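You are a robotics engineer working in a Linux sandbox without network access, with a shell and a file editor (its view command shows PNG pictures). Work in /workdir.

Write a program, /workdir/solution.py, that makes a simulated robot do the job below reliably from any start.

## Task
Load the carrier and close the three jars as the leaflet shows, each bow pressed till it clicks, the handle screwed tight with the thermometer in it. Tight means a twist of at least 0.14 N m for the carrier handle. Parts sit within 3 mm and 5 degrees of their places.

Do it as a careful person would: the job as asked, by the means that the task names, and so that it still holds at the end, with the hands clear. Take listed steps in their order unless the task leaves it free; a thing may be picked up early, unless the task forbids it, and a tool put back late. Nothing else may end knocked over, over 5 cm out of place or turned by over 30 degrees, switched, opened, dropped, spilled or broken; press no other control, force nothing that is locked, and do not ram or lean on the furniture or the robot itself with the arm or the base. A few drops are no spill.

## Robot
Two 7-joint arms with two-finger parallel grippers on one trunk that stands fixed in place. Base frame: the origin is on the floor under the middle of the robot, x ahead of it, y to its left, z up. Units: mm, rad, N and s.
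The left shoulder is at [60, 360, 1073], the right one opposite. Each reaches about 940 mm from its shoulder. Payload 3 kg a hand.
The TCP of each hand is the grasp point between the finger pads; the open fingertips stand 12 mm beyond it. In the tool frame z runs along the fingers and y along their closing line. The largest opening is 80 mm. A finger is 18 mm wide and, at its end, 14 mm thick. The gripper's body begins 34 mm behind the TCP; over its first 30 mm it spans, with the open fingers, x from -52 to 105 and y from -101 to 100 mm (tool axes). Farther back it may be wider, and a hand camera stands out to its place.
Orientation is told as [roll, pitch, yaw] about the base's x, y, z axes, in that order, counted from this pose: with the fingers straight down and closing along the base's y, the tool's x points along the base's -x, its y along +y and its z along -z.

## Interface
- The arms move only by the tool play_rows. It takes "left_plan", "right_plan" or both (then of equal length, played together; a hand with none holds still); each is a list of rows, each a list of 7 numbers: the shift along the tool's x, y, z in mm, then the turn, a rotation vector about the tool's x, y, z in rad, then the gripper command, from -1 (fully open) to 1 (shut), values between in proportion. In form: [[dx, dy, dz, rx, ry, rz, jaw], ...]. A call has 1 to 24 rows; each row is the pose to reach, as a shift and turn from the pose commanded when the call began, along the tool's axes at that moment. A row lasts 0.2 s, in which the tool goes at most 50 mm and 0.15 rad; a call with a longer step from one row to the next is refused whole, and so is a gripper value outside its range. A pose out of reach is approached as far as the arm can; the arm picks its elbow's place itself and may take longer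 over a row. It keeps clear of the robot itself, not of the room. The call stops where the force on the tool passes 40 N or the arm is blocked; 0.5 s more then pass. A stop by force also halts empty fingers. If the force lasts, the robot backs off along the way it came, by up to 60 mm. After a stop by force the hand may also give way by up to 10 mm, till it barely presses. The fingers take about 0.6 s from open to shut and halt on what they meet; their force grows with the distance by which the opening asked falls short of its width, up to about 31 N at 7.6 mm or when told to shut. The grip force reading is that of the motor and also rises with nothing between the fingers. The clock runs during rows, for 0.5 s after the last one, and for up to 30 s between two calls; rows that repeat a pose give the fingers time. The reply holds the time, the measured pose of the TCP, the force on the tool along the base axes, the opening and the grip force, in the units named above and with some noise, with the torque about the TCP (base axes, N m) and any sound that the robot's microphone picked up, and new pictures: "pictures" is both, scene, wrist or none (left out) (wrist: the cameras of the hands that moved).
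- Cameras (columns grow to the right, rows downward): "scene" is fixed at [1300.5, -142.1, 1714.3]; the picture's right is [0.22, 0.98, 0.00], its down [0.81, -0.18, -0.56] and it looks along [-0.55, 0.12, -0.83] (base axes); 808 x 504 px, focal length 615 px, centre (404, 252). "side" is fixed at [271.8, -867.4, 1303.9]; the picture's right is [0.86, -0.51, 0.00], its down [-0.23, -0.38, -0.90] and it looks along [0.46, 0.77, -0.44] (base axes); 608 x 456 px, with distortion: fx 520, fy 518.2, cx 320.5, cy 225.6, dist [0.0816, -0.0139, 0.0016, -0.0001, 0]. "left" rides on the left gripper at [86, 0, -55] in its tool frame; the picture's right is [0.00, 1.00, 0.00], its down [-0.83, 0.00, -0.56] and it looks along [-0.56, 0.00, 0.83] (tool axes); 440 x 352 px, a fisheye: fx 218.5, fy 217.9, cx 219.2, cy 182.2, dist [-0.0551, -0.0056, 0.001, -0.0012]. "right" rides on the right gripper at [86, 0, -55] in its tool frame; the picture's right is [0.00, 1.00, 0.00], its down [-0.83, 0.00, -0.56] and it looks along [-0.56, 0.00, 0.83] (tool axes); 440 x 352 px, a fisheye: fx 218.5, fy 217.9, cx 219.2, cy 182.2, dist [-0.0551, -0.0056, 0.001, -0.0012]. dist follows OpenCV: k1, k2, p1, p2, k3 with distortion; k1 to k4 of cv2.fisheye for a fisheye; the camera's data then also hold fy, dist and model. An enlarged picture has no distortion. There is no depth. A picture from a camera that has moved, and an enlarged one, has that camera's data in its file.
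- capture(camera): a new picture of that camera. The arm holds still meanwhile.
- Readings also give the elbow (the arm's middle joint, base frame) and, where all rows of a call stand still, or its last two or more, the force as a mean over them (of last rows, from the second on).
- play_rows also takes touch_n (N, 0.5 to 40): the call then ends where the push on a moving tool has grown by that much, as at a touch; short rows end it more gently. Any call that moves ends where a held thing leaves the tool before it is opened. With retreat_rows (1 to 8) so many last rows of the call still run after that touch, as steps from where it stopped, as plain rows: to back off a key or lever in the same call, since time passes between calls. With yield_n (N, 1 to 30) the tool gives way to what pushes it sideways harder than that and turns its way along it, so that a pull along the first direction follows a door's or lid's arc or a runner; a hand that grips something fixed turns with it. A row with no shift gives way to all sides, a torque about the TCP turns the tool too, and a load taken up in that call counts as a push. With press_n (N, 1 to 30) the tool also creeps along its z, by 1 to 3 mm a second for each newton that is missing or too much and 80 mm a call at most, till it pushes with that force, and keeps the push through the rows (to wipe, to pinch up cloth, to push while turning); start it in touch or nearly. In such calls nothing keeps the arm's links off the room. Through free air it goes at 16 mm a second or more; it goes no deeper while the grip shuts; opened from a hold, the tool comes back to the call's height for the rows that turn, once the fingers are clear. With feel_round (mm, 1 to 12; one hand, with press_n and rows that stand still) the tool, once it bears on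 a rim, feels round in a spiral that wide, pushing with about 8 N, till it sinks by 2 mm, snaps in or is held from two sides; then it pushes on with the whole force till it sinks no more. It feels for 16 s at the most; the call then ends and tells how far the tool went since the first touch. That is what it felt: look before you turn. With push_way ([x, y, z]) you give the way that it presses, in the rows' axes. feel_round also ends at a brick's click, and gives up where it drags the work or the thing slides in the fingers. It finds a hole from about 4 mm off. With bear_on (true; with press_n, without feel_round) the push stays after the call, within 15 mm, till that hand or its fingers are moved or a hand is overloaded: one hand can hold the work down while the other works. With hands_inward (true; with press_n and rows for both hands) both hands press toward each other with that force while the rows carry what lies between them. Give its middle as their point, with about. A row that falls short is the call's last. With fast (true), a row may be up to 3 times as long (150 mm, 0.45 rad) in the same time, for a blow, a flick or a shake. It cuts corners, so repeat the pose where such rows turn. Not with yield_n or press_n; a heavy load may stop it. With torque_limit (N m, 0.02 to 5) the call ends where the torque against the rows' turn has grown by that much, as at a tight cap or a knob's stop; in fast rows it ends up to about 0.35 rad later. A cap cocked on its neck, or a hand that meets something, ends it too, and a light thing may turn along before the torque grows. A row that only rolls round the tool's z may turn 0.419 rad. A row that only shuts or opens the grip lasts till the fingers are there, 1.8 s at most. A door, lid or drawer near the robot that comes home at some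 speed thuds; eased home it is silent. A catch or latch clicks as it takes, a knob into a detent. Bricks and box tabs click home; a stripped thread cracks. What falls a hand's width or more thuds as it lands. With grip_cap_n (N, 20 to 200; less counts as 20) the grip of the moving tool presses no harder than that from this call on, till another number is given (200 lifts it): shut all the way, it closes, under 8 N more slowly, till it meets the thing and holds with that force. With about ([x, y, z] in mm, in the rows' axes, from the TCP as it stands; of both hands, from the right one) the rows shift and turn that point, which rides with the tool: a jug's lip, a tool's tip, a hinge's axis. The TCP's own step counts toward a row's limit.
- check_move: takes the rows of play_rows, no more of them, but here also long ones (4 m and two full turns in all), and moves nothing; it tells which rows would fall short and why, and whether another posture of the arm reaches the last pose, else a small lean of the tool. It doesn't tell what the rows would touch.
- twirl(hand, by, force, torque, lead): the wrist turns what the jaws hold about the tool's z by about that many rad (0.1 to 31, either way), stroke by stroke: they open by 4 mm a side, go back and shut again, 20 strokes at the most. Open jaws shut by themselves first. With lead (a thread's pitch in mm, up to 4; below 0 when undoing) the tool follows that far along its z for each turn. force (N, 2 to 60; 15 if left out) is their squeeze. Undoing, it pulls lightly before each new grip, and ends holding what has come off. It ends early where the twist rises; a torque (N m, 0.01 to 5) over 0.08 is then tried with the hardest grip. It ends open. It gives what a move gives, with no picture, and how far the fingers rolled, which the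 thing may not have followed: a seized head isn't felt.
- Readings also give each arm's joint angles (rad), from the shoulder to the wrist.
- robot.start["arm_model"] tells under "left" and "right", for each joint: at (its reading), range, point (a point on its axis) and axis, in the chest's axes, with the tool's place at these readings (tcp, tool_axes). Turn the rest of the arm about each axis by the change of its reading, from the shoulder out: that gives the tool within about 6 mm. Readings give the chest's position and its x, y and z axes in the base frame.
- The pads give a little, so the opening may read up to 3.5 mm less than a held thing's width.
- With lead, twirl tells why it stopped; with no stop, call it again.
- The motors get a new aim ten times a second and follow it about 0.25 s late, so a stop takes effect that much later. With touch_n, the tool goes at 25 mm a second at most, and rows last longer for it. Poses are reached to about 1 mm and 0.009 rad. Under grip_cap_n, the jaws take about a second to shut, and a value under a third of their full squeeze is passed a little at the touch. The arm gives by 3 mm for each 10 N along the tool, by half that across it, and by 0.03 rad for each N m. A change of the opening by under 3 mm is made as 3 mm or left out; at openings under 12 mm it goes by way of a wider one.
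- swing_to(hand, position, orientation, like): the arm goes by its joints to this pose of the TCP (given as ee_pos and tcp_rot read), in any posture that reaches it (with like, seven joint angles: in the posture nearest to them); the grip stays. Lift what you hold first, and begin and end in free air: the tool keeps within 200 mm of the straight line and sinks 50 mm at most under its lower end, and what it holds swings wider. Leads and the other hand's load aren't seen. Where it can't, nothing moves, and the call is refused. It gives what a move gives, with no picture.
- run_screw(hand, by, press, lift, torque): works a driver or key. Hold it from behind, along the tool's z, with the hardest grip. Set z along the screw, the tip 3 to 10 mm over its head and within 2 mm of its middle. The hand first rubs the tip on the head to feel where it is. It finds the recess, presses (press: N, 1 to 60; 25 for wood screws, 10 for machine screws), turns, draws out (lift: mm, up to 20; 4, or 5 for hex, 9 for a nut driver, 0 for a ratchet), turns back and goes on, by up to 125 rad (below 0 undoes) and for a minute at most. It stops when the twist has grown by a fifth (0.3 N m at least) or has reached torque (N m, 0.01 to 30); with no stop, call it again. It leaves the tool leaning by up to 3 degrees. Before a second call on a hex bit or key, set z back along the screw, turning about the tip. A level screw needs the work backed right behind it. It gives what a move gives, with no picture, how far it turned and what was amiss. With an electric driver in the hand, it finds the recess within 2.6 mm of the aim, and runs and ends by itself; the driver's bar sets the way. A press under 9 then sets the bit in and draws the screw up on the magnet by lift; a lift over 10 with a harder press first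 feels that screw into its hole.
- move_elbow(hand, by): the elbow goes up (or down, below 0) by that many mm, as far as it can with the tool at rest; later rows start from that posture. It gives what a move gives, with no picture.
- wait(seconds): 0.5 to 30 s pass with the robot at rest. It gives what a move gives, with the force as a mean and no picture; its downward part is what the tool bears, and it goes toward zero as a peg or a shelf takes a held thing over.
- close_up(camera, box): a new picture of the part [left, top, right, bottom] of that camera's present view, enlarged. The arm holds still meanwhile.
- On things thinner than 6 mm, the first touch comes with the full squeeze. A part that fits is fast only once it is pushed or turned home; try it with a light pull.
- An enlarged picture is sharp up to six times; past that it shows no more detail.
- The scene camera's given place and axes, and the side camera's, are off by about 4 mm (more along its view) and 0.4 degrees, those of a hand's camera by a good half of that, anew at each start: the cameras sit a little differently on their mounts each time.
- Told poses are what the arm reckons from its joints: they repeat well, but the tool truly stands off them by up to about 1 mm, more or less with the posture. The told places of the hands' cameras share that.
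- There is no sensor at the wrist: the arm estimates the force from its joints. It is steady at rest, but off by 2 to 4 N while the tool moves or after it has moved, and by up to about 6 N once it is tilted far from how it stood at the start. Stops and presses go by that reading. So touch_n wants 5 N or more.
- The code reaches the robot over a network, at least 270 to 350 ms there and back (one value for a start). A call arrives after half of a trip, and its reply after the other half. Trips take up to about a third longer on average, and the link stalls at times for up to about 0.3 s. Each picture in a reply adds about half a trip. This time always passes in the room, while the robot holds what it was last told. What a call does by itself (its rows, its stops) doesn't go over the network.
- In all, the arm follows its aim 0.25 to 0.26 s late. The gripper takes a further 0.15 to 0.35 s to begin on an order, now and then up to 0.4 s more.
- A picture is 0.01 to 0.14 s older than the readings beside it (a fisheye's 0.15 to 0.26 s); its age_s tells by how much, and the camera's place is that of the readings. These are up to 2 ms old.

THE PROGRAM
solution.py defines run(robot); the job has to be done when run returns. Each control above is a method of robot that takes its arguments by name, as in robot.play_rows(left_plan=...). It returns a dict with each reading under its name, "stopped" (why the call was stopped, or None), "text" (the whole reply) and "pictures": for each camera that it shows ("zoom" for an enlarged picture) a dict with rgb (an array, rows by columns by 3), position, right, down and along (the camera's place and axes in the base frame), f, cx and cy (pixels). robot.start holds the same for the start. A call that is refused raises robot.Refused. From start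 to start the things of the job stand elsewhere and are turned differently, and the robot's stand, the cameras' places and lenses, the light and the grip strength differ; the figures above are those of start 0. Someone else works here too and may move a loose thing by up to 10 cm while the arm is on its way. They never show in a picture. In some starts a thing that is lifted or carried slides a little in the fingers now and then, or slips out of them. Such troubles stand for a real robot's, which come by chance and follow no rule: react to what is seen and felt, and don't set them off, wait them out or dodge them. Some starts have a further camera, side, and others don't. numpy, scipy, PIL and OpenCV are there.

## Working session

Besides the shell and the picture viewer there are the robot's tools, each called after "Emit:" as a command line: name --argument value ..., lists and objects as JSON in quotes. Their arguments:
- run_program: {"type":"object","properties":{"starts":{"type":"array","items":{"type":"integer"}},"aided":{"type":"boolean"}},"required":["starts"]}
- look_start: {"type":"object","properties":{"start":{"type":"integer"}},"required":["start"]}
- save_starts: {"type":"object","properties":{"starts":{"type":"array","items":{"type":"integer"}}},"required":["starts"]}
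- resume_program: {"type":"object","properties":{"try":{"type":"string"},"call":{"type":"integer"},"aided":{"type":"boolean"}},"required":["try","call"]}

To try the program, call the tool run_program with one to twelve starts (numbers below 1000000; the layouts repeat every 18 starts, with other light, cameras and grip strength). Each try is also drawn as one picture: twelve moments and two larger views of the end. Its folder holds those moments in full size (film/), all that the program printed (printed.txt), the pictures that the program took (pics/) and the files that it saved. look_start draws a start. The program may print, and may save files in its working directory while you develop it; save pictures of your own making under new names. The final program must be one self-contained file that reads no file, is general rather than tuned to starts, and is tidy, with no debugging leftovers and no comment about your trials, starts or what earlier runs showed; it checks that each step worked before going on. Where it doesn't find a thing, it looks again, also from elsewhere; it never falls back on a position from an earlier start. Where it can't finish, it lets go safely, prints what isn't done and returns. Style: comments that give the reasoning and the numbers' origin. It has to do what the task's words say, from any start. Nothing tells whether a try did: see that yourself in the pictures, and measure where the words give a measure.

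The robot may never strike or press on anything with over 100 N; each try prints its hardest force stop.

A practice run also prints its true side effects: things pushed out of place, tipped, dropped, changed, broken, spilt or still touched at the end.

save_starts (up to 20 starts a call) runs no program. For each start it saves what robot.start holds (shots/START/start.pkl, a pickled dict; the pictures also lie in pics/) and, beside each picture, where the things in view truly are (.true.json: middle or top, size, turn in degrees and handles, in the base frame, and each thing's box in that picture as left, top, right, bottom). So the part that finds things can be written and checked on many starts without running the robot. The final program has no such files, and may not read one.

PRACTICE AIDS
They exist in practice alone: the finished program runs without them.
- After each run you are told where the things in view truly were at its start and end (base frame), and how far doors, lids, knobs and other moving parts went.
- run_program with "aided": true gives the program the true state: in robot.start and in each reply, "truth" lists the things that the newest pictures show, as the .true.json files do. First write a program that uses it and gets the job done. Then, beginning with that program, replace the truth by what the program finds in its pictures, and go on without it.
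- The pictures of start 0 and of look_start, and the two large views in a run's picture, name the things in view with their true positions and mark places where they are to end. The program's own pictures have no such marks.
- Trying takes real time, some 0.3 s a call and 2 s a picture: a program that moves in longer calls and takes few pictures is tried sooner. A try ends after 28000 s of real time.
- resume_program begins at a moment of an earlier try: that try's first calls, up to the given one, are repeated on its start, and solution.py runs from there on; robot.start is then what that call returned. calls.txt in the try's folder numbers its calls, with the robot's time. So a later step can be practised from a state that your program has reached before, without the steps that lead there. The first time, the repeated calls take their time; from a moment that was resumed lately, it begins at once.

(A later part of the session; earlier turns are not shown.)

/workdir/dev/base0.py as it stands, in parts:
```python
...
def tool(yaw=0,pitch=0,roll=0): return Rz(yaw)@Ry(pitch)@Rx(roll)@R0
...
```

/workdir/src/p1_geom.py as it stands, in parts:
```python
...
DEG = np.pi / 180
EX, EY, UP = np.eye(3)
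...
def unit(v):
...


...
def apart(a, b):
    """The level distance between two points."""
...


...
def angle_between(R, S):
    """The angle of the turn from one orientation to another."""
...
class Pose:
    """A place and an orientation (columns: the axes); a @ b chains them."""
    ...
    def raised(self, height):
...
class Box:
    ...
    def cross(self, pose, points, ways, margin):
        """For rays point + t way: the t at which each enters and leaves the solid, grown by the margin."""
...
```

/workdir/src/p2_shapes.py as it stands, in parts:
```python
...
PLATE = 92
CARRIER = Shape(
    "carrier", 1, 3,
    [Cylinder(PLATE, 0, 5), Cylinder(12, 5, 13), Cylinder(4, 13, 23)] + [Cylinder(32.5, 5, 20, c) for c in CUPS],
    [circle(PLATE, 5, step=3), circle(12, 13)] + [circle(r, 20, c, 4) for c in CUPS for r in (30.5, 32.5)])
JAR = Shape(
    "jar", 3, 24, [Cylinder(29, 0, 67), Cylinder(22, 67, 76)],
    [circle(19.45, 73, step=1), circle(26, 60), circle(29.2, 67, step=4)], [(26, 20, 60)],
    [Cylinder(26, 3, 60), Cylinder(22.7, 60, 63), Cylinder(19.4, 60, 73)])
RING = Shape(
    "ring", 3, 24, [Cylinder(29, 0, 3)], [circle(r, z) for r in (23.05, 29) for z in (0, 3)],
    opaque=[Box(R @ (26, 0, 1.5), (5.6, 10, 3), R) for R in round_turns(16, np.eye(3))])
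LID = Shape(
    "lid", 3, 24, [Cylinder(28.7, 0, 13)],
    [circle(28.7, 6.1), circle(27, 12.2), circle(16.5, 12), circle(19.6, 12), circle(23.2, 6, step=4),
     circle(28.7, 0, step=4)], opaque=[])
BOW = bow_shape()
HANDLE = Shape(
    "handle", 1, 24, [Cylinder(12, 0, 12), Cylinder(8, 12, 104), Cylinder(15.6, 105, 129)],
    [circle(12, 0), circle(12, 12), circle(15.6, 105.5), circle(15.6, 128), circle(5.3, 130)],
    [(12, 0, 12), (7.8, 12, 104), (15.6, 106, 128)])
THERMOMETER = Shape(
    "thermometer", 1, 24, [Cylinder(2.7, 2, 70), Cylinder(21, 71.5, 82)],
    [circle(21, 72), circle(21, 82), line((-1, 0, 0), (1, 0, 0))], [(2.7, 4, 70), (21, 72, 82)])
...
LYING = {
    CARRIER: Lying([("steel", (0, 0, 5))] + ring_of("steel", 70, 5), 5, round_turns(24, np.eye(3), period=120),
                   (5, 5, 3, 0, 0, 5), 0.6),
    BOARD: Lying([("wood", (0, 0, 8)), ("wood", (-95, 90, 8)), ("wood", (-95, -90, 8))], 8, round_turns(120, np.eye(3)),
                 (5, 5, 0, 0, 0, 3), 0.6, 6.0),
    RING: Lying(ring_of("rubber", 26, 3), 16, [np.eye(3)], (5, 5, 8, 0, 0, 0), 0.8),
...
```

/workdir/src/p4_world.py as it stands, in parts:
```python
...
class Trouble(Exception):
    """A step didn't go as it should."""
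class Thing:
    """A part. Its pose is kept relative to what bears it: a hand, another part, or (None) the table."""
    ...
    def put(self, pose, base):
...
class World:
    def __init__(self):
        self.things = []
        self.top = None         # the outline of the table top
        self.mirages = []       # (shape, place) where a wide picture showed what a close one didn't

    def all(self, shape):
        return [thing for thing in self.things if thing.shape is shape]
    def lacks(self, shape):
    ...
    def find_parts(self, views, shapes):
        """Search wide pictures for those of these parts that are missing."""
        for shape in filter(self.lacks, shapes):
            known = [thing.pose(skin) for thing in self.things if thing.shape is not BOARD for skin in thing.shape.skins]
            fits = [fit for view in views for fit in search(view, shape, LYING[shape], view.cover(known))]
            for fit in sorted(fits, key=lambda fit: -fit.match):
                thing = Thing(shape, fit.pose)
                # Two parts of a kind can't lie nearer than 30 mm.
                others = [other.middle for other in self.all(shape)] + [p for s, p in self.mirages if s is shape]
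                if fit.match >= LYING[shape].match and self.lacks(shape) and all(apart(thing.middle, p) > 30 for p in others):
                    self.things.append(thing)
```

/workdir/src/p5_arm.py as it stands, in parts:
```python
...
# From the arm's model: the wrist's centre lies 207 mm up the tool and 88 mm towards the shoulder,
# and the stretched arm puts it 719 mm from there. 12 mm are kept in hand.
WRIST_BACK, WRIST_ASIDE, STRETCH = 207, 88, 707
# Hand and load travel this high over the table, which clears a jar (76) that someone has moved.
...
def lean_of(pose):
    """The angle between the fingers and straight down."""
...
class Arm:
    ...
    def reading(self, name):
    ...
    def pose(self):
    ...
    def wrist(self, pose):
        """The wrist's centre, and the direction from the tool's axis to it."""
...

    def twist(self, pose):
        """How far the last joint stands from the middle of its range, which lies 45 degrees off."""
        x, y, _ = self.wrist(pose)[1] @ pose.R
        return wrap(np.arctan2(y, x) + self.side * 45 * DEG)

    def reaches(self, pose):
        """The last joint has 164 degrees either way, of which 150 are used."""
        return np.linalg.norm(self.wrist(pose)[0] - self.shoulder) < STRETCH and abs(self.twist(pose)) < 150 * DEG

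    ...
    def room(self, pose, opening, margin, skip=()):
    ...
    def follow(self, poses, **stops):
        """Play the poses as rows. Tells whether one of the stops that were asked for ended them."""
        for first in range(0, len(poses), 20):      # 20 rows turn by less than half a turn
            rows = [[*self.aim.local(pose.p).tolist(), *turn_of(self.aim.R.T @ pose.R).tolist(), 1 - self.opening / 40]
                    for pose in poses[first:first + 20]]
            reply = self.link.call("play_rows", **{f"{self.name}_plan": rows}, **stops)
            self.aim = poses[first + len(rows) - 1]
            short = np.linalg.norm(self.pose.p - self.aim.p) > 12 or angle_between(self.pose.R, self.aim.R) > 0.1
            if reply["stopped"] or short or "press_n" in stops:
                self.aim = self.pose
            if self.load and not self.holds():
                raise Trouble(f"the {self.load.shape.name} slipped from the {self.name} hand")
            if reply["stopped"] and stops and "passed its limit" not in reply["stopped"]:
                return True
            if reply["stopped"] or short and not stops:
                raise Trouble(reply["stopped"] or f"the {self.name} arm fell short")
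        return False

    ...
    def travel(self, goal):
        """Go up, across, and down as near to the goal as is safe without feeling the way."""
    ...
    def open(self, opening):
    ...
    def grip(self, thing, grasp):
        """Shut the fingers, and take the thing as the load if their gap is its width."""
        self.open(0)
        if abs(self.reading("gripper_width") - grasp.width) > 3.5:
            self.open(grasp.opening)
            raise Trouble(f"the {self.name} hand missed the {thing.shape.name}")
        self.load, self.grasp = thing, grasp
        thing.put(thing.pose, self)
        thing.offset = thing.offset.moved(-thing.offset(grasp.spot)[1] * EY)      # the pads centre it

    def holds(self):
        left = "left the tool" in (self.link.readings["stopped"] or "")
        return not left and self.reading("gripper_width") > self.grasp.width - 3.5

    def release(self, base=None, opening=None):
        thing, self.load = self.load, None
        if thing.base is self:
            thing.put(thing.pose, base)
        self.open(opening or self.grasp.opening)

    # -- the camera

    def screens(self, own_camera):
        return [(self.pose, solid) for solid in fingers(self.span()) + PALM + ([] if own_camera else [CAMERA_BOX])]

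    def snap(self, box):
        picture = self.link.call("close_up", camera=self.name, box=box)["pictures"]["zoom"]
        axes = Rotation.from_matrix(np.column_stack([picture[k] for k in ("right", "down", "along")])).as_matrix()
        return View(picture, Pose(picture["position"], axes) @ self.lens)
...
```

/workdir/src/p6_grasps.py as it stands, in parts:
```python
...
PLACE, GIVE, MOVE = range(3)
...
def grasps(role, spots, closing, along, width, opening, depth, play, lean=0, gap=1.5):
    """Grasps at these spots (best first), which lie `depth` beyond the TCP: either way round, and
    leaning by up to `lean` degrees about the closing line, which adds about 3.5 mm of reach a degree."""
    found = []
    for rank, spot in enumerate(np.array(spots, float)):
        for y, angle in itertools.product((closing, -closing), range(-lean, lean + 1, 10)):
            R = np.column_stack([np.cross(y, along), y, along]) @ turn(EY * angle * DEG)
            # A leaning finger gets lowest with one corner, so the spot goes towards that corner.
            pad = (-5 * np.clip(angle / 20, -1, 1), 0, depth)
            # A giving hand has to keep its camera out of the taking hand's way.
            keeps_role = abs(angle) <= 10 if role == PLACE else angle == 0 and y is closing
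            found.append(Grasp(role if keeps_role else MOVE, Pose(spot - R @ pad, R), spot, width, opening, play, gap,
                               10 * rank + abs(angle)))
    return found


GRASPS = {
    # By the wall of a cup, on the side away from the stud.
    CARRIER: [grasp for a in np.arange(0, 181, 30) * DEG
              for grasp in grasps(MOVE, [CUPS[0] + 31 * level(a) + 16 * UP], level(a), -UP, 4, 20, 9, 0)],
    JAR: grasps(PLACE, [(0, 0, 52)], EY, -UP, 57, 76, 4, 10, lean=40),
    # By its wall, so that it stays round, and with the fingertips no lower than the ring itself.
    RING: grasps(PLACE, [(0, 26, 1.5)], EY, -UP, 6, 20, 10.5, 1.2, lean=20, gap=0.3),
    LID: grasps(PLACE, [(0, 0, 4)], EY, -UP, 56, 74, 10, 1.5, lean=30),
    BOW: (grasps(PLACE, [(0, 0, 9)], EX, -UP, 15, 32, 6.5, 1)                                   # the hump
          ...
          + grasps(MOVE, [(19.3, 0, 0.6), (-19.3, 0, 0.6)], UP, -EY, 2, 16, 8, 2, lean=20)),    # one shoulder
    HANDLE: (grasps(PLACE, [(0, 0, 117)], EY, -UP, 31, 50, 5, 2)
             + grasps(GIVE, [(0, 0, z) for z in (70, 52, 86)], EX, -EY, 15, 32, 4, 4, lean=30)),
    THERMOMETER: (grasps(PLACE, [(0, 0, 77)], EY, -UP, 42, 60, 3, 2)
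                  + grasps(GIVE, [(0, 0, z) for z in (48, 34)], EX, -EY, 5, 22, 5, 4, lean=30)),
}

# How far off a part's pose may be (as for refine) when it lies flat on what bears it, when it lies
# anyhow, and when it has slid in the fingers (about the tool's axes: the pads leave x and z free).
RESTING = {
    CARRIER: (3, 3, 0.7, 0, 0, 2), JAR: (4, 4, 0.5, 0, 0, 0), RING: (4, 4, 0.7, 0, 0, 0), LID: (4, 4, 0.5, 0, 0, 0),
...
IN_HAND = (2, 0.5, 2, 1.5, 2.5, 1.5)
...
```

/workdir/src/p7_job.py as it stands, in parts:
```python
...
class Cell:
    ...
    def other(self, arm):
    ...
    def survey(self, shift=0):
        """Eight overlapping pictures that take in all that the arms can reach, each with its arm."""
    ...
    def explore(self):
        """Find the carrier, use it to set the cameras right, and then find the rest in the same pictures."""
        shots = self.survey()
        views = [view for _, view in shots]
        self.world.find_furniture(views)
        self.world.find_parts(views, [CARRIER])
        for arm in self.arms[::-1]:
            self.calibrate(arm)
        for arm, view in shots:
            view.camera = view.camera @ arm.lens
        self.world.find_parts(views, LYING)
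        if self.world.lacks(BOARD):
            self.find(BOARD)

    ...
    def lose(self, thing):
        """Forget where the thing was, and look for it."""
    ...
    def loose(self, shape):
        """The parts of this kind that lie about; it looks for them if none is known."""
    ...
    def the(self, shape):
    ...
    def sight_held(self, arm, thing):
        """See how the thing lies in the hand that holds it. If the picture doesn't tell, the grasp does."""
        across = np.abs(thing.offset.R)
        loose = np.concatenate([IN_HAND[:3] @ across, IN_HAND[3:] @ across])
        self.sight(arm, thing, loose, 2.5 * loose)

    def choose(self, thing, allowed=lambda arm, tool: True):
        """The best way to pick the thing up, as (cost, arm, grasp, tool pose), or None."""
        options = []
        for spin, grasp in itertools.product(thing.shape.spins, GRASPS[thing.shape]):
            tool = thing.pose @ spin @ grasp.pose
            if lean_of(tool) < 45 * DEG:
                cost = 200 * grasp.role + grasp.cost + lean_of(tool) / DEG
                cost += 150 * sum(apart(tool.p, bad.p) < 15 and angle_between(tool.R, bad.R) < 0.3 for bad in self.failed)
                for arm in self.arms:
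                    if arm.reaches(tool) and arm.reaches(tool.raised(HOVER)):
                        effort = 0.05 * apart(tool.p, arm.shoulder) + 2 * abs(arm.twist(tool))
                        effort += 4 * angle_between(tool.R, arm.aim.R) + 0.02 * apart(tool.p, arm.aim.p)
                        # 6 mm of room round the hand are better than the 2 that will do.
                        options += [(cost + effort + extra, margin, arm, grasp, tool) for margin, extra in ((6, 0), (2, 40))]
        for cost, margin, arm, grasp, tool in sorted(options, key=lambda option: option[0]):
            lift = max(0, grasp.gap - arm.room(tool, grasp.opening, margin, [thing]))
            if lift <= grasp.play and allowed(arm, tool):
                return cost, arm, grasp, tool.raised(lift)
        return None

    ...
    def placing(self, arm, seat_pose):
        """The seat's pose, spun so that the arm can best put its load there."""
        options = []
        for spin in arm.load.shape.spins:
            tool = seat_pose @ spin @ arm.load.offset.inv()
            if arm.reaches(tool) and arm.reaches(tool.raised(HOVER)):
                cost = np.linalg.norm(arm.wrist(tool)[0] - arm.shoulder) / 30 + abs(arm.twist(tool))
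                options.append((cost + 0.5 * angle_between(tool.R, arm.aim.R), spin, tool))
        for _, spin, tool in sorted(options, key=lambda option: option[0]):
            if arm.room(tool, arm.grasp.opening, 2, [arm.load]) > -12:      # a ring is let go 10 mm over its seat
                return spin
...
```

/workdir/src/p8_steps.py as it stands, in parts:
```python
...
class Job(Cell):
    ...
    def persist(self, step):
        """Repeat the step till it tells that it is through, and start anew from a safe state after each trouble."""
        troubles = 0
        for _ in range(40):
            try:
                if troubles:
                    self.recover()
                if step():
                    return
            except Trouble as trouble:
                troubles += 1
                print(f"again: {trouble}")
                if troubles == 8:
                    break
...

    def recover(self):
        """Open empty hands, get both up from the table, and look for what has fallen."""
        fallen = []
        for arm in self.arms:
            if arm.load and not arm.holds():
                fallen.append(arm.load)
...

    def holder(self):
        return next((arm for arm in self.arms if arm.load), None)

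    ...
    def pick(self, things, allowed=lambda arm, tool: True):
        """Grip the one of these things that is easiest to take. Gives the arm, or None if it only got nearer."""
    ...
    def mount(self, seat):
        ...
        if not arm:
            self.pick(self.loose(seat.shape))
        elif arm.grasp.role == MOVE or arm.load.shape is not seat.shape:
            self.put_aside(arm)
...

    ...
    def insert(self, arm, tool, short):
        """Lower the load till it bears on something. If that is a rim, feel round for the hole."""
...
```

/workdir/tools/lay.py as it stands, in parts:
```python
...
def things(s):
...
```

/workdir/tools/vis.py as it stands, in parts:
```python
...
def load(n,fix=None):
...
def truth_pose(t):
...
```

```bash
        log(f"    c{_N[0]} t={r['time']:.0f} {h[0]} {name if not plan else len(plan)} {({k: v for k, v in kw.items() if 'plan' not in k}) or ''} p={_r(r[h + '_ee_pos'])} r={_r(np.array(r[h + '_tcp_rot']) / DEG, 0)} F={_r(r[h + '_wrist_force'])} Tz={r[h + '_torque'][2]} w={r[h + '_gripper_width']}", ("STOP " + r["stopped"][:110]) if r["stopped"] else "", " | ".join(extra)[:200])
    return r
Link.call = _logged_call
_vinit = View.__init__
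def _view_init(self, picture, camera):
    _vinit(self, picture, camera); _N[1] += 1; self.n = _N[1]; self.raw = picture["rgb"]
    cv2.imwrite(f"v{self.n:03d}.png", picture["rgb"][:, :, ::-1])
    json.dump(dict(f=picture["f"], cx=picture["cx"], cy=picture["cy"], position=camera.p.tolist(), right=camera.R[:, 0].tolist(), down=camera.R[:, 1].tolist(), along=camera.R[:, 2].tolist()), open(f"v{self.n:03d}.json", "w"))
View.__init__ = _view_init
_track = track
def track(view, shape, guess, loose, pivot, screens):
    t0 = _time.process_time(); fit = _track(view, shape, guess, loose, pivot, screens)
    log(f"  v{view.n:03d} {shape.name} loose={_r(loose)} m={fit.match:.2f}/{fit.count} at={_r(fit.pose(shape.middle))} d={_r(fit.pose(shape.middle) - guess(shape.middle))} rot={_r(turn_of(fit.pose.R @ guess.R.T) / DEG)} {_time.process_time() - t0:.1f}s")
    flat = lambda P: (P.p, P.R)
    pickle.dump(dict(shape=shape.name, guess=flat(guess), loose=loose, pivot=pivot, fit=flat(fit.pose), match=fit.match, stage=_STAGE[:], screens=[(flat(p), type(s).__name__, flat(s.pose), s.half) for p, s in screens]), open(f"v{view.n:03d}.pkl", "ab"))
    return fit
_STAGE = []
def _say(a):
    if isinstance(a, Arm): return a.name
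    if isinstance(a, Thing): return f"{a.shape.name}@{_r(a.middle, 0)}"
    if isinstance(a, (Seat,)): return a.shape.name
    if isinstance(a, Shape): return a.name
    if isinstance(a, list): return ",".join(_say(x) for x in a)
    return ""
def _wrap(cls, name, after=None):
    f = getattr(cls, name)
    def g(self, *a, **k):
        log(f"{name} " + " ".join(_say(x) for x in a)); _STAGE.append(name)
        try: r = f(self, *a, **k)
        except Trouble as t:
            if not getattr(t, "told", 0): log(f"TROUBLE in {name} after c{_N[0]}: {t}"); t.told = 1
            raise
        finally: _STAGE.pop()
        if after: after(self, r, *a)
        return r
    setattr(cls, name, g)
for _n in "explore lose recover make_room put_aside hand_over put_on insert press_bow screw check stand_down sight_held".split(): _wrap(Job, _n)
_wrap(Job, "calibrate", lambda s, r, arm: log("  lens", _r(arm.lens.p), _r(turn_of(arm.lens.R) / DEG, 2)))
_wrap(Job, "pick", lambda s, arm, *a: arm and log(f"  GOT {_say(arm.load)} {arm.name} role={arm.grasp.role} spot={_r(arm.grasp.spot)} lean={lean_of(arm.pose) / DEG:.0f} w={arm.reading('gripper_width')} in tool {_r(arm.load.offset(arm.grasp.spot))}"))
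_wrap(Job, "fetch_carrier", lambda s, r: log("  lane", s.lane and _r(s.lane, 0)))
_wrap(World, "find_parts", lambda s, r, *a: log("  things", " ".join(_say(t) for t in s.things if not t.base)))
_run = run
def run(robot):
    try: _run(robot)
    except Exception:
        log(traceback.format_exc()); print(traceback.format_exc()[-600:])
    log("END", _N)
E
cat > tools/build.sh <<'E'
#!/bin/bash
cd /workdir; if [ "$1" = final ]; then cat src/p*.py > solution.py; else cat src/p*.py dev/log.py "$@" > solution.py; fi; python3 -m py_compile solution.py && wc -l solution.py
E
chmod +x tools/build.sh; sed -i 's/p\[1-4\]_/p[1-8]_/' tools/vis.py; tools/build.sh
cat > /tmp/t21.py <<'E'
exec(open('/workdir/tools/vis.py').read())
sys.path.insert(0,'/workdir/tools'); import lay,time
class Fake: pass
for s in range(18):
    r=Fake(); r.start=pickle.load(open(f'/workdir/shots/{s}/start.pkl','rb')); J=Job(r)
    for t in lay.things(s):
        sh,g=truth_pose(t)
        if sh in (HANDLE,THERMOMETER):
            z=g.R[:,2]; x=unit(np.cross(UP,z)); g=Pose(g.p,np.column_stack([x,np.cross(z,x),z]))
        if sh: th=Thing(sh,g.raised(.5)); J.world.things.append(th)
    out=[]; t0=time.time()
    for th in sorted(J.world.things,key=lambda t:list(LYING).index(t.shape)):
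        if th.shape in GRASPS:
            J.world.rest(th); c=J.choose(th); out.append(th.shape.name[0].upper()+('--' if not c else c[1].name[0]+'pgM'[c[2].role]+('%.0f'%(lean_of(c[3])/DEG) if lean_of(c[3])>.03 else '')))
    print(s,*out,'%.1f'%(time.time()-t0))
E
python3 /tmp/t21.py
```

```text
1525 solution.py
0 CrM Rrp Rrp Rrp Jlp Jlp Jlp HrM8 Llp LlM20 Llp BlM BlM BlM Trg 0.4
1 ClM Rrp Rrp Rrp Jlp Jlp JlM30 Hrg2 Llp Llp Llp Blg Blg BlM T-- 0.4
2 CrM Rrp Rrp Rrp Jrp Jlp Jlp HrM14 Llp Llp Llp B-- Blg Blg TrM 0.6
3 CrM Rrp Rrp Rrp Jrp J-- Jlp Hrg16 Llp10 Llp Llp BlM Blg Blg Trg15 0.5
4 CrM Rrp Rrp Rrp Jlp Jlp Jlp Hrg2 Llp Llp Llp10 Blg BlM BlM T-- 0.7
5 CrM Rrp Rrp Rrp10 Jlp Jlp Jlp Hrg2 Llp Llp L-- Blg Blg BlM Trg 0.5
6 CrM Rrp Rrp Rrp Jlp Jlp JlM30 HrM2 Lrp L-- Llp B-- Blg Blg Trg 0.4
7 CrM Rrp Rrp Rrp10 Jlp Jrp Jlp Hrg6 Llp Llp Llp Blg Blg BlM20 Trg 0.4
8 CrM Rrp Rrp Rrp Jlp Jlp Jlp10 H-- Llp Llp L-- Blg Blg Blg Trg 0.4
9 CrM Rrp Rrp Rrp Jlp JlM30 Jlp10 Hrg6 Lrp Llp Llp Blg BlM Blg Trg15 0.4
10 ClM Rrp Rrp Rrp Jrp Jlp Jlp Hrg2 Llp Llp Llp10 Blg BlM Blg Trg 0.4
11 CrM Rrp Rrp Rrp Jrp Jlp Jlp H-- Llp Llp LlM30 Blg Blg BlM Trg15 0.6
12 CrM Rrp Rrp Rrp Jlp Jlp JlM30 H-- Lrp L-- Llp10 Blg BlM10 Blg Trg 0.8
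13 CrM Rrp Rrp Rrp Jlp Jlp Jlp10 Hrg16 Llp LlM30 Llp Blg Blg BlM Trg 0.4
14 CrM Rrp Rrp Rrp Jlp Jlp10 Jlp Hrg2 Llp LrM20 Llp10 BlM BlM30 BlM Trg15 0.4
15 CrM Rrp Rrp Rrp Jrp Jrp Jlp Hrg6 Llp Llp Llp Blg Blg BlM20 Trg 0.4
16 CrM Rrp Rrp Rrp Jlp Jrp Jlp HrM2 Llp10 Llp Llp Blg Blg BlM20 Trg 0.4
17 CrM Rrp Rrp Rrp Jlp Jlp JlM20 Hrg2 Lrp L-- Llp10 Blg Brg Blg T-- 0.8
```

```bash
cd /workdir; python3 - <<'E'
p='/workdir/src/p6_grasps.py'; s=open(p).read()
s=s.replace("JAR: grasps(PLACE, [(0, 0, 52)], EY, -UP, 57, 76, 4, 10, lean=40),","JAR: grasps(PLACE, [(0, 0, 50)], EY, -UP, 57, 76, 7, 4, lean=40),")
s=s.replace("56, 74, 10, 1.5, lean=30)","56, 74, 10, 1.5, lean=40)")
s=s.replace("15, 32, 4, 4, lean=30)","15, 32, 4, 4, lean=40)").replace("5, 22, 5, 4, lean=30)","5, 22, 5, 4, lean=40)")
open(p,'w').write(s)
p='/workdir/src/p5_arm.py'; s=open(p).read()
s=s.replace("12 mm are kept in hand","6 mm are kept in hand").replace("207, 88, 707","207, 88, 713")
open(p,'w').write(s)
p='/workdir/src/p7_job.py'; s=open(p).read()
s=s.replace("effort = 0.05 * apart(tool.p, arm.shoulder) + 2 * abs(arm.twist(tool))","effort = 0.05 * arm.stretch(tool) + max(0, arm.stretch(tool) - 700) + 2 * abs(arm.twist(tool))")
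s=s.replace("np.linalg.norm(arm.wrist(tool)[0] - arm.shoulder) / 30","arm.stretch(tool) / 30")
open(p,'w').write(s)
p='/workdir/src/p5_arm.py'; s=open(p).read()
s=s.replace("return np.linalg.norm(self.wrist(pose)[0] - self.shoulder) < STRETCH and","return self.stretch(pose) < STRETCH and")
s=s.replace('''    def twist(self, pose):''','''    def stretch(self, pose):
        return np.linalg.norm(self.wrist(pose)[0] - self.shoulder)

    def twist(self, pose):''')
open(p,'w').write(s)
E
cat > /tmp/t21.py <<'E'
exec(open('/workdir/tools/vis.py').read())
sys.path.insert(0,'/workdir/tools'); import lay,time
class Fake: pass
def mk(s):
    r=Fake(); r.start=pickle.load(open(f'/workdir/shots/{s}/start.pkl','rb')); J=Job(r)
    for t in lay.things(s):
        sh,g=truth_pose(t)
        if sh in (HANDLE,THERMOMETER):
            z=g.R[:,2]; x=unit(np.cross(UP,z)); g=Pose(g.p,np.column_stack([x,np.cross(z,x),z]))
        if sh: th=Thing(sh,g.raised(.5)); J.world.things.append(th)
    return J
if __name__=='__main__':
  for s in range(18):
    J=mk(s); out=[]; t0=time.time()
    for sh in (CARRIER,JAR,RING,LID,BOW,HANDLE,THERMOMETER):
        while J.world.all(sh):
            c,th=min([(J.choose(th),th) for th in J.world.all(sh)],key=lambda c:c[0][0] if c[0] else 1e9)
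            out.append(th.shape.name[0].upper()+('--' if not c else c[1].name[0]+'pgM'[c[2].role]+('%.0f'%(lean_of(c[3])/DEG) if lean_of(c[3])>.03 else '')))
            if not c:
                o=[(J.arms[1].stretch(t),J.arms[1].twist(t)/DEG,J.arms[1].room(t,g.opening,2,[th]),lean_of(t)/DEG) for sp in sh.spins for g in GRASPS[sh] if lean_of(t:=th.pose@sp@g.pose)<45*DEG]
                o=np.array(o); print('   ',sh.name,th.middle,th.pose.R[:,2],'best stretch',o[o[:,2]>-2.5][:,0].min(initial=9999),'best room',o[(o[:,0]<713)&(abs(o[:,1])<150)][:,2].max(initial=-999))
            if sh is CARRIER: break
            J.world.things.remove(th)
    print(s,*out,'%.1f'%(time.time()-t0))
E
python3 /tmp/t21.py
```

```text
0 CrM Jlp Jlp Jlp Rrp Rrp Rrp Llp Llp LlM20 Blg Blg BlM HrM8 Trg 0.8
1 ClM Jlp Jlp JlM30 Rrp Rrp Rrp Llp Llp Llp Blg Blg BlM Hrg2 TrM15 0.8
2 CrM Jrp Jlp Jlp Rrp Rrp Rrp Llp Llp Llp Blg Blg Brg HrM14 TrM 0.9
3 CrM Jrp Jlp JlM40 Rrp Rrp Rrp Llp Llp Llp Blg Blg BlM Hrg6 Trg15 0.8
    thermometer [ 758.42 -285.71  769.5 ] [0.93 0.36 0.  ] best stretch 9999.0 best room -13.604187503993444
4 CrM Jlp Jlp Jlp Rrp Rrp Rrp Llp Llp Llp Blg BlM BlM Hrg2 T-- 1.1
5 CrM Jlp Jlp Jlp Rrp Rrp Rrp Llp Llp LlM20 Blg Blg Blg Hrg2 Trg 0.8
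6 CrM Jlp Jlp JlM20 Rrp Rrp Rrp Llp Lrp LlM30 Blg Blg Blg HrM2 Trg 0.8
7 CrM Jlp Jrp Jlp Rrp Rrp Rrp Llp Llp Llp Blg Blg BlM10 Hrg6 Trg 0.9
    handle [869.17 -81.47 757.52] [-0.34  0.94 -0.03] best stretch 728.7444376216866 best room -13.127865946916927
8 CrM Jlp Jlp Jlp10 Rrp Rrp Rrp Llp Llp LlM30 Blg Blg Blg H-- Trg 1.0
9 CrM Jlp Jlp10 JlM30 Rrp Rrp Rrp Lrp Llp Llp Blg Blg Blg Hrg6 Trg15 0.8
10 ClM Jrp Jlp Jlp Rrp Rrp Rrp Llp Llp Llp10 Blg Blg BlM Hrg2 Trg 0.8
    handle [ 793.53 -347.18  762.48] [0.93 0.36 0.03] best stretch 9999.0 best room -7.98414781532847
11 CrM Jlp Jrp Jlp Rrp Rrp Rrp Llp Llp LlM30 Blg Blg BlM H-- Trg15 1.2
    lid [937. 347. 747.] [0. 0. 1.] best stretch 948.8779276015961 best room -999.0
12 CrM Jlp Jlp JlM30 Rrp Rrp Rrp Lrp Llp L-- Blg Blg BlM10 Hrg15 Trg 0.9
13 CrM Jlp Jlp Jlp10 Rrp Rrp Rrp Llp Llp LlM30 Blg Blg BlM Hrg16 Trg 0.7
14 CrM Jlp Jlp Jlp10 Rrp Rrp Rrp Llp Llp10 LrM20 Blg Blg Blg Hrg2 Trg15 0.7
15 CrM Jrp Jlp Jrp Rrp Rrp Rrp Llp Llp Llp Blg Blg BlM10 Hrg6 Trg 1.0
16 CrM Jlp Jrp Jlp Rrp Rrp Rrp Llp Llp Llp10 Blg Blg BlM10 HrM2 Trg 1.0
    thermometer [ 930.06 -409.49  761.5 ] [ 0.34  0.94 -0.  ] best stretch 731.9726891592661 best room -4.225009252406952
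17 CrM Jlp Jlp JlM20 Rrp Rrp Rrp Lrp Llp Llp10 Blg Blg Brg Hrg2 T-- 0.9
```

```bash
cd /workdir; cat > /tmp/m2.py <<'E'
import cv2,json,numpy as np,glob
ims=[]
for s,n in ((4,'meter'),(11,'handle'),(8,'handle'),(17,'meter')):
    for c in ('scene','side'):
        T=[t for t in json.load(open(f'/workdir/shots/{s}/pics/000_{c}.true.json'))['things'] if t['name'].endswith(n)]
        im=cv2.imread(f'/workdir/shots/{s}/pics/000_{c}.png')
        if not T: ims.append(np.zeros((400,400,3),np.uint8)); continue
        b=T[0]['box']; cx,cy=(b[0]+b[2])/2,(b[1]+b[3])/2
        ims.append(cv2.resize(cv2.getRectSubPix(im,(130,130),(cx,cy)),(400,400),interpolation=cv2.INTER_CUBIC))
cv2.imwrite('/tmp/m.png',np.vstack([np.hstack(ims[i::2]) for i in (0,1)]))
E
python3 /tmp/m2.py
```

```text
(no output)
```

View /tmp/m.png

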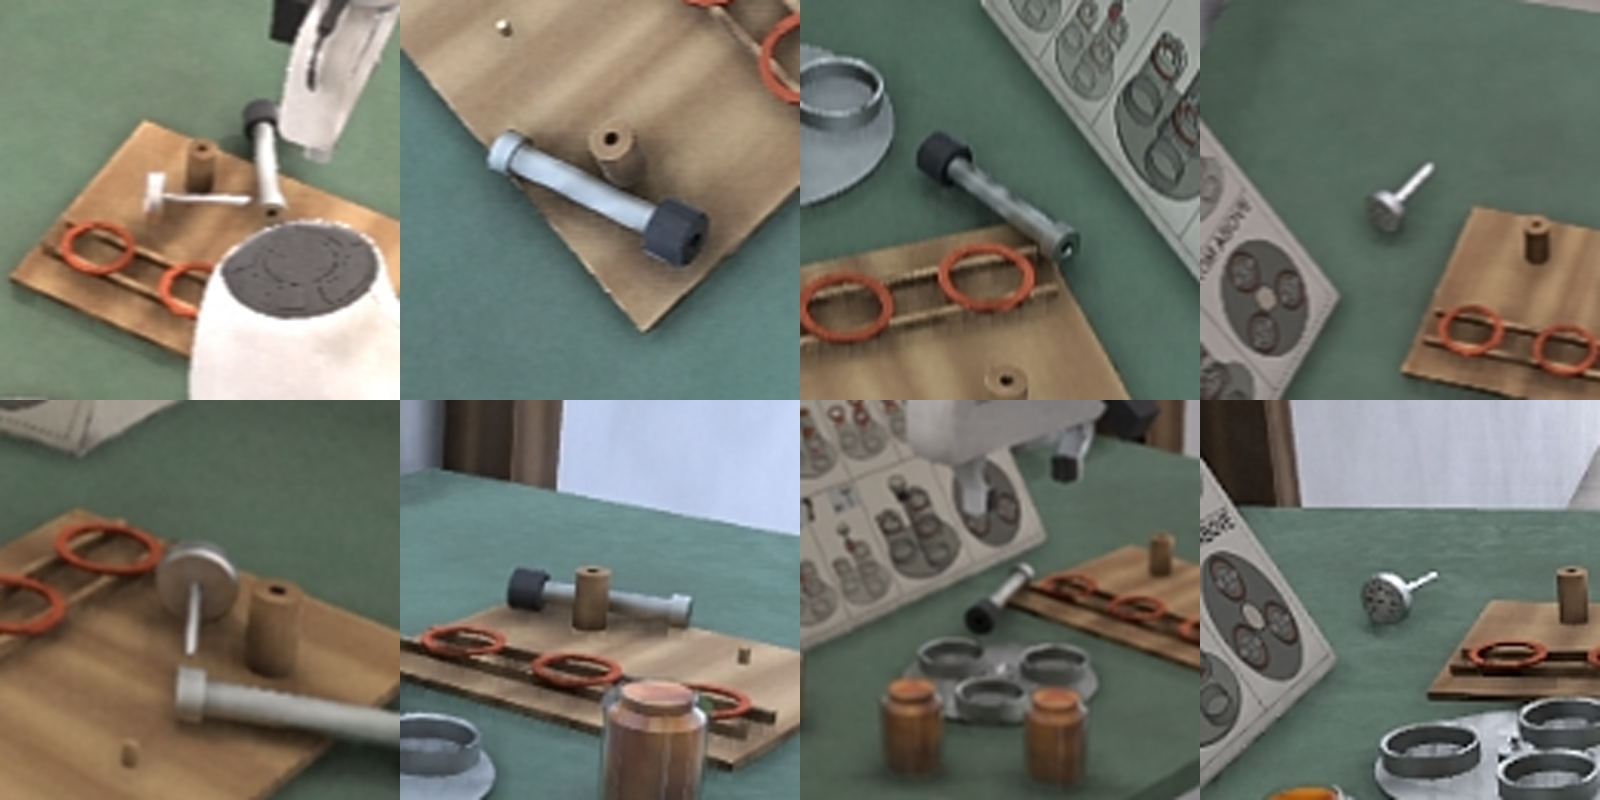

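```bash
cd /workdir; python3 - <<'E'
p='/workdir/src/p6_grasps.py'; s=open(p).read()
a=s.index("    HANDLE: (grasps"); b=s.index("}\n\n# How far off")
s=s[:a]+'''    HANDLE: (grasps(PLACE, [(0, 0, 117)], EY, -UP, 31, 50, 5, 2)                                # the knob
             + grasps(GIVE, [(0, 0, z) for z in (70, 52, 86, 32)], EX, -EY, 15, 32, 4, 4, lean=40)   # the shaft
             + grasps(MOVE, [(0, 13, 117.5)], UP, -EY, 25, 42, 8.5, 1)),                        # the knob's ends
    THERMOMETER: (grasps(PLACE, [(0, 0, 77)], EY, -UP, 42, 60, 3, 2)                            # the dial's rim
                  + grasps(GIVE, [(0, 0, z) for z in (48, 34, 20)], EX, -EY, 5, 22, 5, 4, lean=40)   # the stem
                  + grasps(MOVE, [(0, 13, 77)], UP, -EY, 11, 28, 5, 4)),                        # the dial's faces
'''+s[b:]
open(p,'w').write(s)
E
sed -i 's/o=\[(J.arms\[1\]/A=J.arms[int(th.middle[1]<0)]; o=[(J.arms[1]/; s/J.arms\[1\]\./A./g' /tmp/t21.py; python3 /tmp/t21.py | egrep -v '^(0|3|5|6|7|9|10|13|14|15|16) '
```

```text
1 ClM Jlp Jlp JlM30 Rrp Rrp Rrp Llp Llp Llp Blg Blg BlM Hrg2 TrM15 0.8
2 CrM Jrp Jlp Jlp Rrp Rrp Rrp Llp Llp Llp Blg Blg Brg HrM16 TrM 0.9
4 CrM Jlp Jlp Jlp Rrp Rrp Rrp Llp Llp Llp Blg BlM BlM Hrg2 Trg15 0.9
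8 CrM Jlp Jlp Jlp10 Rrp Rrp Rrp Llp Llp LlM30 Blg Blg Blg HrM30 Trg 0.7
11 CrM Jlp Jrp Jlp Rrp Rrp Rrp Llp Llp LlM30 Blg Blg BlM Hrg2 Trg15 0.9
    lid [937. 347. 747.] [0. 0. 1.] best stretch 707.9328821871192 best room -0.10323932498408794
12 CrM Jlp Jlp JlM30 Rrp Rrp Rrp Lrp Llp L-- Blg Blg BlM10 Hrg2 Trg 1.0
    thermometer [ 930.06 -409.49  761.5 ] [ 0.34  0.94 -0.  ] best stretch 716.2107508130172 best room -4.225009252406952
17 CrM Jlp Jlp JlM20 Rrp Rrp Rrp Lrp Llp Llp10 Blg Blg Brg Hrg2 T-- 0.9
```

```bash
cd /workdir; cat > tools/ed.py <<'E'
def sub(name,*pairs):
    import glob
    p=glob.glob(f'/workdir/src/{name}_*.py')[0] if len(name)==2 else name; s=open(p).read()
    for a,b in zip(pairs[::2],pairs[1::2]):
        assert s.count(a)==1,(s.count(a),a)
        s=s.replace(a,b)
    open(p,'w').write(s)
def between(name,a,b,new):
    import glob
    p=glob.glob(f'/workdir/src/{name}_*.py')[0] if len(name)==2 else name; s=open(p).read()
    assert s.count(a)==1,(s.count(a),a); i=s.index(a); j=s.index(b,i+1) if b else len(s)
    open(p,'w').write(s[:i]+new+s[j:])
E
python3 - <<'E'
import sys; sys.path.insert(0,'/workdir/tools')
from ed import *
sub('p6',"pad = (-5 *","pad = (-6 *")
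sub('p7',"lean_of(tool) < 45 * DEG","lean_of(tool) < 50 * DEG",
'''        shots = self.survey()
''','''        for arm in self.arms:
            arm.lens = Pose()
        shots = self.survey()
''',
'''        loose = np.concatenate([IN_HAND[:3] @ across, IN_HAND[3:] @ across])
''','''        loose = np.concatenate([IN_HAND[:3] @ across, IN_HAND[3:] @ across])
        loose[:3] += thing.base is not arm      # the two arms' readings differ by about a millimetre
''')
sub('p4','''                # Two parts of a kind can't lie nearer than 30 mm.
                others = [other.middle for other in self.all(shape)] + [p for s, p in self.mirages if s is shape]
                if fit.match >= LYING[shape].match and self.lacks(shape) and all(apart(thing.middle, p) > 30 for p in others):
''','''                known_already = any(apart(thing.middle, other.middle) < 30 for other in self.all(shape))
                refuted = sum(s is shape and apart(thing.middle, p) < 10 for s, p in self.mirages) >= 2
                if fit.match >= LYING[shape].match and self.lacks(shape) and not known_already and not refuted:
''','''        self.mirages = []       # (shape, place) where a wide picture showed what a close one didn't
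''','''        self.mirages = []       # (shape, place) where a wide picture showed what a close one didn't
        self.fallen = []        # things that have left a hand and are still to be looked for
''')
sub('p5','''            if self.load and not self.holds():
                raise Trouble(f"the {self.load.shape.name} slipped from the {self.name} hand")
''','''            self.check_hold(reply["stopped"])
''','''        thing.put(thing.pose, self)
''','''        spun = [thing.pose @ spin for spin in thing.shape.spins]
        thing.put(min(spun, key=lambda pose: angle_between(pose.R @ grasp.pose.R, self.pose.R)), self)
''')
between('p5','    def holds(self):','    # -- the camera','''    def check_hold(self, stopped):
        if self.load and ("left the tool" in (stopped or "") or self.reading("gripper_width") < self.grasp.width - 3.5):
            self.world.fallen.append(self.load)
            self.release()
            raise Trouble(f"the {self.world.fallen[-1].shape.name} slipped from the {self.name} hand")

    def release(self, opening=None):
        thing, self.load = self.load, None
        if thing and thing.base is self:
            thing.put(thing.pose, None)
        self.open(opening or self.grasp.opening)

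''')
between('p8','        fallen = []\n','    def holder','''        for arm in self.arms:
            arm.travel(arm.aim)
        while self.world.fallen:
            self.lose(self.world.fallen.pop())

''')
sub('p8','"""Open empty hands, get both up from the table, and look for what has fallen."""','"""Get both hands up from the table, and look for what has fallen."""',
'''        troubles = 0
        for _ in range(40):
            try:
                if troubles:
                    self.recover()
''','''        troubles, shaken = 0, False
        for _ in range(40):
            try:
                if shaken:
                    self.recover()
                    shaken = False
''','''                troubles += 1
''','''                troubles, shaken = troubles + 1, True
''','''            self.pick(self.loose(seat.shape))
''','''            things = self.loose(seat.shape)
            strays = [thing for thing in things if apart(thing.middle, self.the(CARRIER).middle) < PLATE]
            self.pick(strays or things)
''')
E
python3 /tmp/t21.py | egrep -- '--'; tools/build.sh
```

```text
1535 solution.py
```

Emit:
run_program --starts '[10,5]'

```text
start 10: the program ran to its end; ended at 718 s after 409 calls; force stops 0; side effects: none; picture: runs/018_start10/film.png
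truly, at the start (base frame, mm): jar carrier middle [772.0, 41.0, 751.0], turned 167.0 degrees; small jar of apricots middle [581.0, -37.0, 778.0], turned -19.0 degrees; rubber ring middle [680.0, -157.0, 758.0], turned -103.0 degrees; glass lid middle [576.0, 227.0, 746.0], turned 72.0 degrees; small jar of apricots middle [672.0, 202.0, 778.0], turned 88.0 degrees; rubber ring middle [768.0, -177.0, 758.0], turned -103.0 degrees; glass lid middle [711.0, 315.0, 746.0], turned -131.0 degrees; small jar of apricots middle [797.0, 217.0, 778.0], turned 49.0 degrees; rubber ring middle [855.0, -196.0, 758.0], turned -103.0 degrees; glass lid middle [853.0, 323.0, 746.0], turned 149.0 degrees; dial thermometer middle [851.0, -346.0, 761.0], turned 55.0 degrees; spring bow middle [587.0, 465.0, 746.0], turned 179.0 degrees; spring bow middle [713.0, 511.0, 746.0], turned -149.0 degrees; spring bow middle [590.0, 321.0, 746.0], turned -25.0 degrees; carrier handle middle [562.0, -222.0, 754.0], turned -168.0 degrees; draining board middle [756.0, -230.0, 765.0], turned -103.0 degrees
truly, at the end (base frame, mm): jar carrier middle [683.0, 10.0, 751.0], turned 165.0 degrees; small jar of apricots middle [668.0, -44.0, 783.0], turned 26.0 degrees; rubber ring middle [668.0, -45.0, 813.0], turned -119.0 degrees; glass lid middle [668.0, -44.0, 821.0], turned 88.0 degrees; small jar of apricots middle [737.0, 23.0, 783.0], turned 103.0 degrees; rubber ring middle [737.0, 24.0, 813.0], turned -102.0 degrees; glass lid middle [737.0, 24.0, 821.0], turned -131.0 degrees; small jar of apricots middle [643.0, 50.0, 783.0], turned 49.0 degrees; rubber ring middle [643.0, 50.0, 813.0], turned -102.0 degrees; glass lid middle [643.0, 50.0, 821.0], turned 133.0 degrees; dial thermometer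 middle [851.0, -346.0, 761.0], turned 55.0 degrees; spring bow middle [678.0, -461.0, 759.0], turned -16.0 degrees; spring bow middle [713.0, 511.0, 746.0], turned -149.0 degrees; spring bow middle [668.0, -44.0, 824.0], turned -14.0 degrees; carrier handle middle [562.0, -222.0, 754.0], turned -168.0 degrees
again: the right arm fell short
again: the right arm fell short
again: the right arm fell short
again: the right arm fell short
again: the right arm fell short
again: the right arm fell short
again: the right arm fell short
again: the right arm fell short
stopped: a step fails again and again
while letting go: the right arm fell short
not done: bow, bow, handle, thermometer

start 5: the program ran to its end; ended at 961 s after 448 calls; force stops 0; side effects: none; picture: runs/018_start5/film.png
truly, at the start (base frame, mm): jar carrier middle [763.0, 49.0, 751.0], turned -13.0 degrees; small jar of apricots middle [691.0, 237.0, 778.0], turned -102.0 degrees; rubber ring middle [665.0, -150.0, 758.0], turned -88.0 degrees; glass lid middle [683.0, 340.0, 746.0], turned -102.0 degrees; small jar of apricots middle [576.0, 164.0, 778.0], turned 169.0 degrees; rubber ring middle [755.0, -147.0, 758.0], turned -88.0 degrees; glass lid middle [606.0, 491.0, 746.0], turned 135.0 degrees; small jar of apricots middle [789.0, 263.0, 778.0], turned -7.0 degrees; rubber ring middle [845.0, -143.0, 758.0], turned -88.0 degrees; glass lid middle [884.0, 293.0, 746.0], turned 49.0 degrees; dial thermometer middle [771.0, -407.0, 761.0], turned -163.0 degrees; spring bow middle [592.0, 386.0, 746.0], turned -9.0 degrees; spring bow middle [739.0, 471.0, 746.0], turned 90.0 degrees; spring bow middle [822.0, 401.0, 746.0], turned -91.0 degrees; carrier handle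 middle [600.0, -372.0, 754.0], turned 50.0 degrees; draining board middle [757.0, -201.0, 765.0], turned -88.0 degrees
truly, at the end (base frame, mm): jar carrier middle [691.0, 19.0, 751.0], turned -13.0 degrees; small jar of apricots middle [732.0, -20.0, 783.0], turned -98.0 degrees; rubber ring middle [637.0, 2.0, 813.0], turned -102.0 degrees; glass lid middle [731.0, -21.0, 821.0], turned -85.0 degrees; small jar of apricots middle [637.0, 1.0, 783.0], turned 126.0 degrees; rubber ring middle [732.0, -21.0, 813.0], turned -88.0 degrees; glass lid middle [637.0, 2.0, 821.0], turned 137.0 degrees; small jar of apricots middle [703.0, 73.0, 783.0], turned 84.0 degrees; rubber ring middle [703.0, 72.0, 813.0], turned -92.0 degrees; glass lid middle [702.0, 73.0, 821.0], turned 20.0 degrees; dial thermometer middle [690.0, 19.0, 855.0], turned -165.0 degrees; spring bow middle [637.0, 1.0, 824.0], turned -72.0 degrees; spring bow middle [732.0, -20.0, 824.0], turned -73.0 degrees; spring bow middle [703.0, 73.0, 824.0], turned -72.0 degrees; carrier handle middle [691.0, 19.0, 818.0], turned -161.0 degrees
again: the jar isn't between the fingers
done
```

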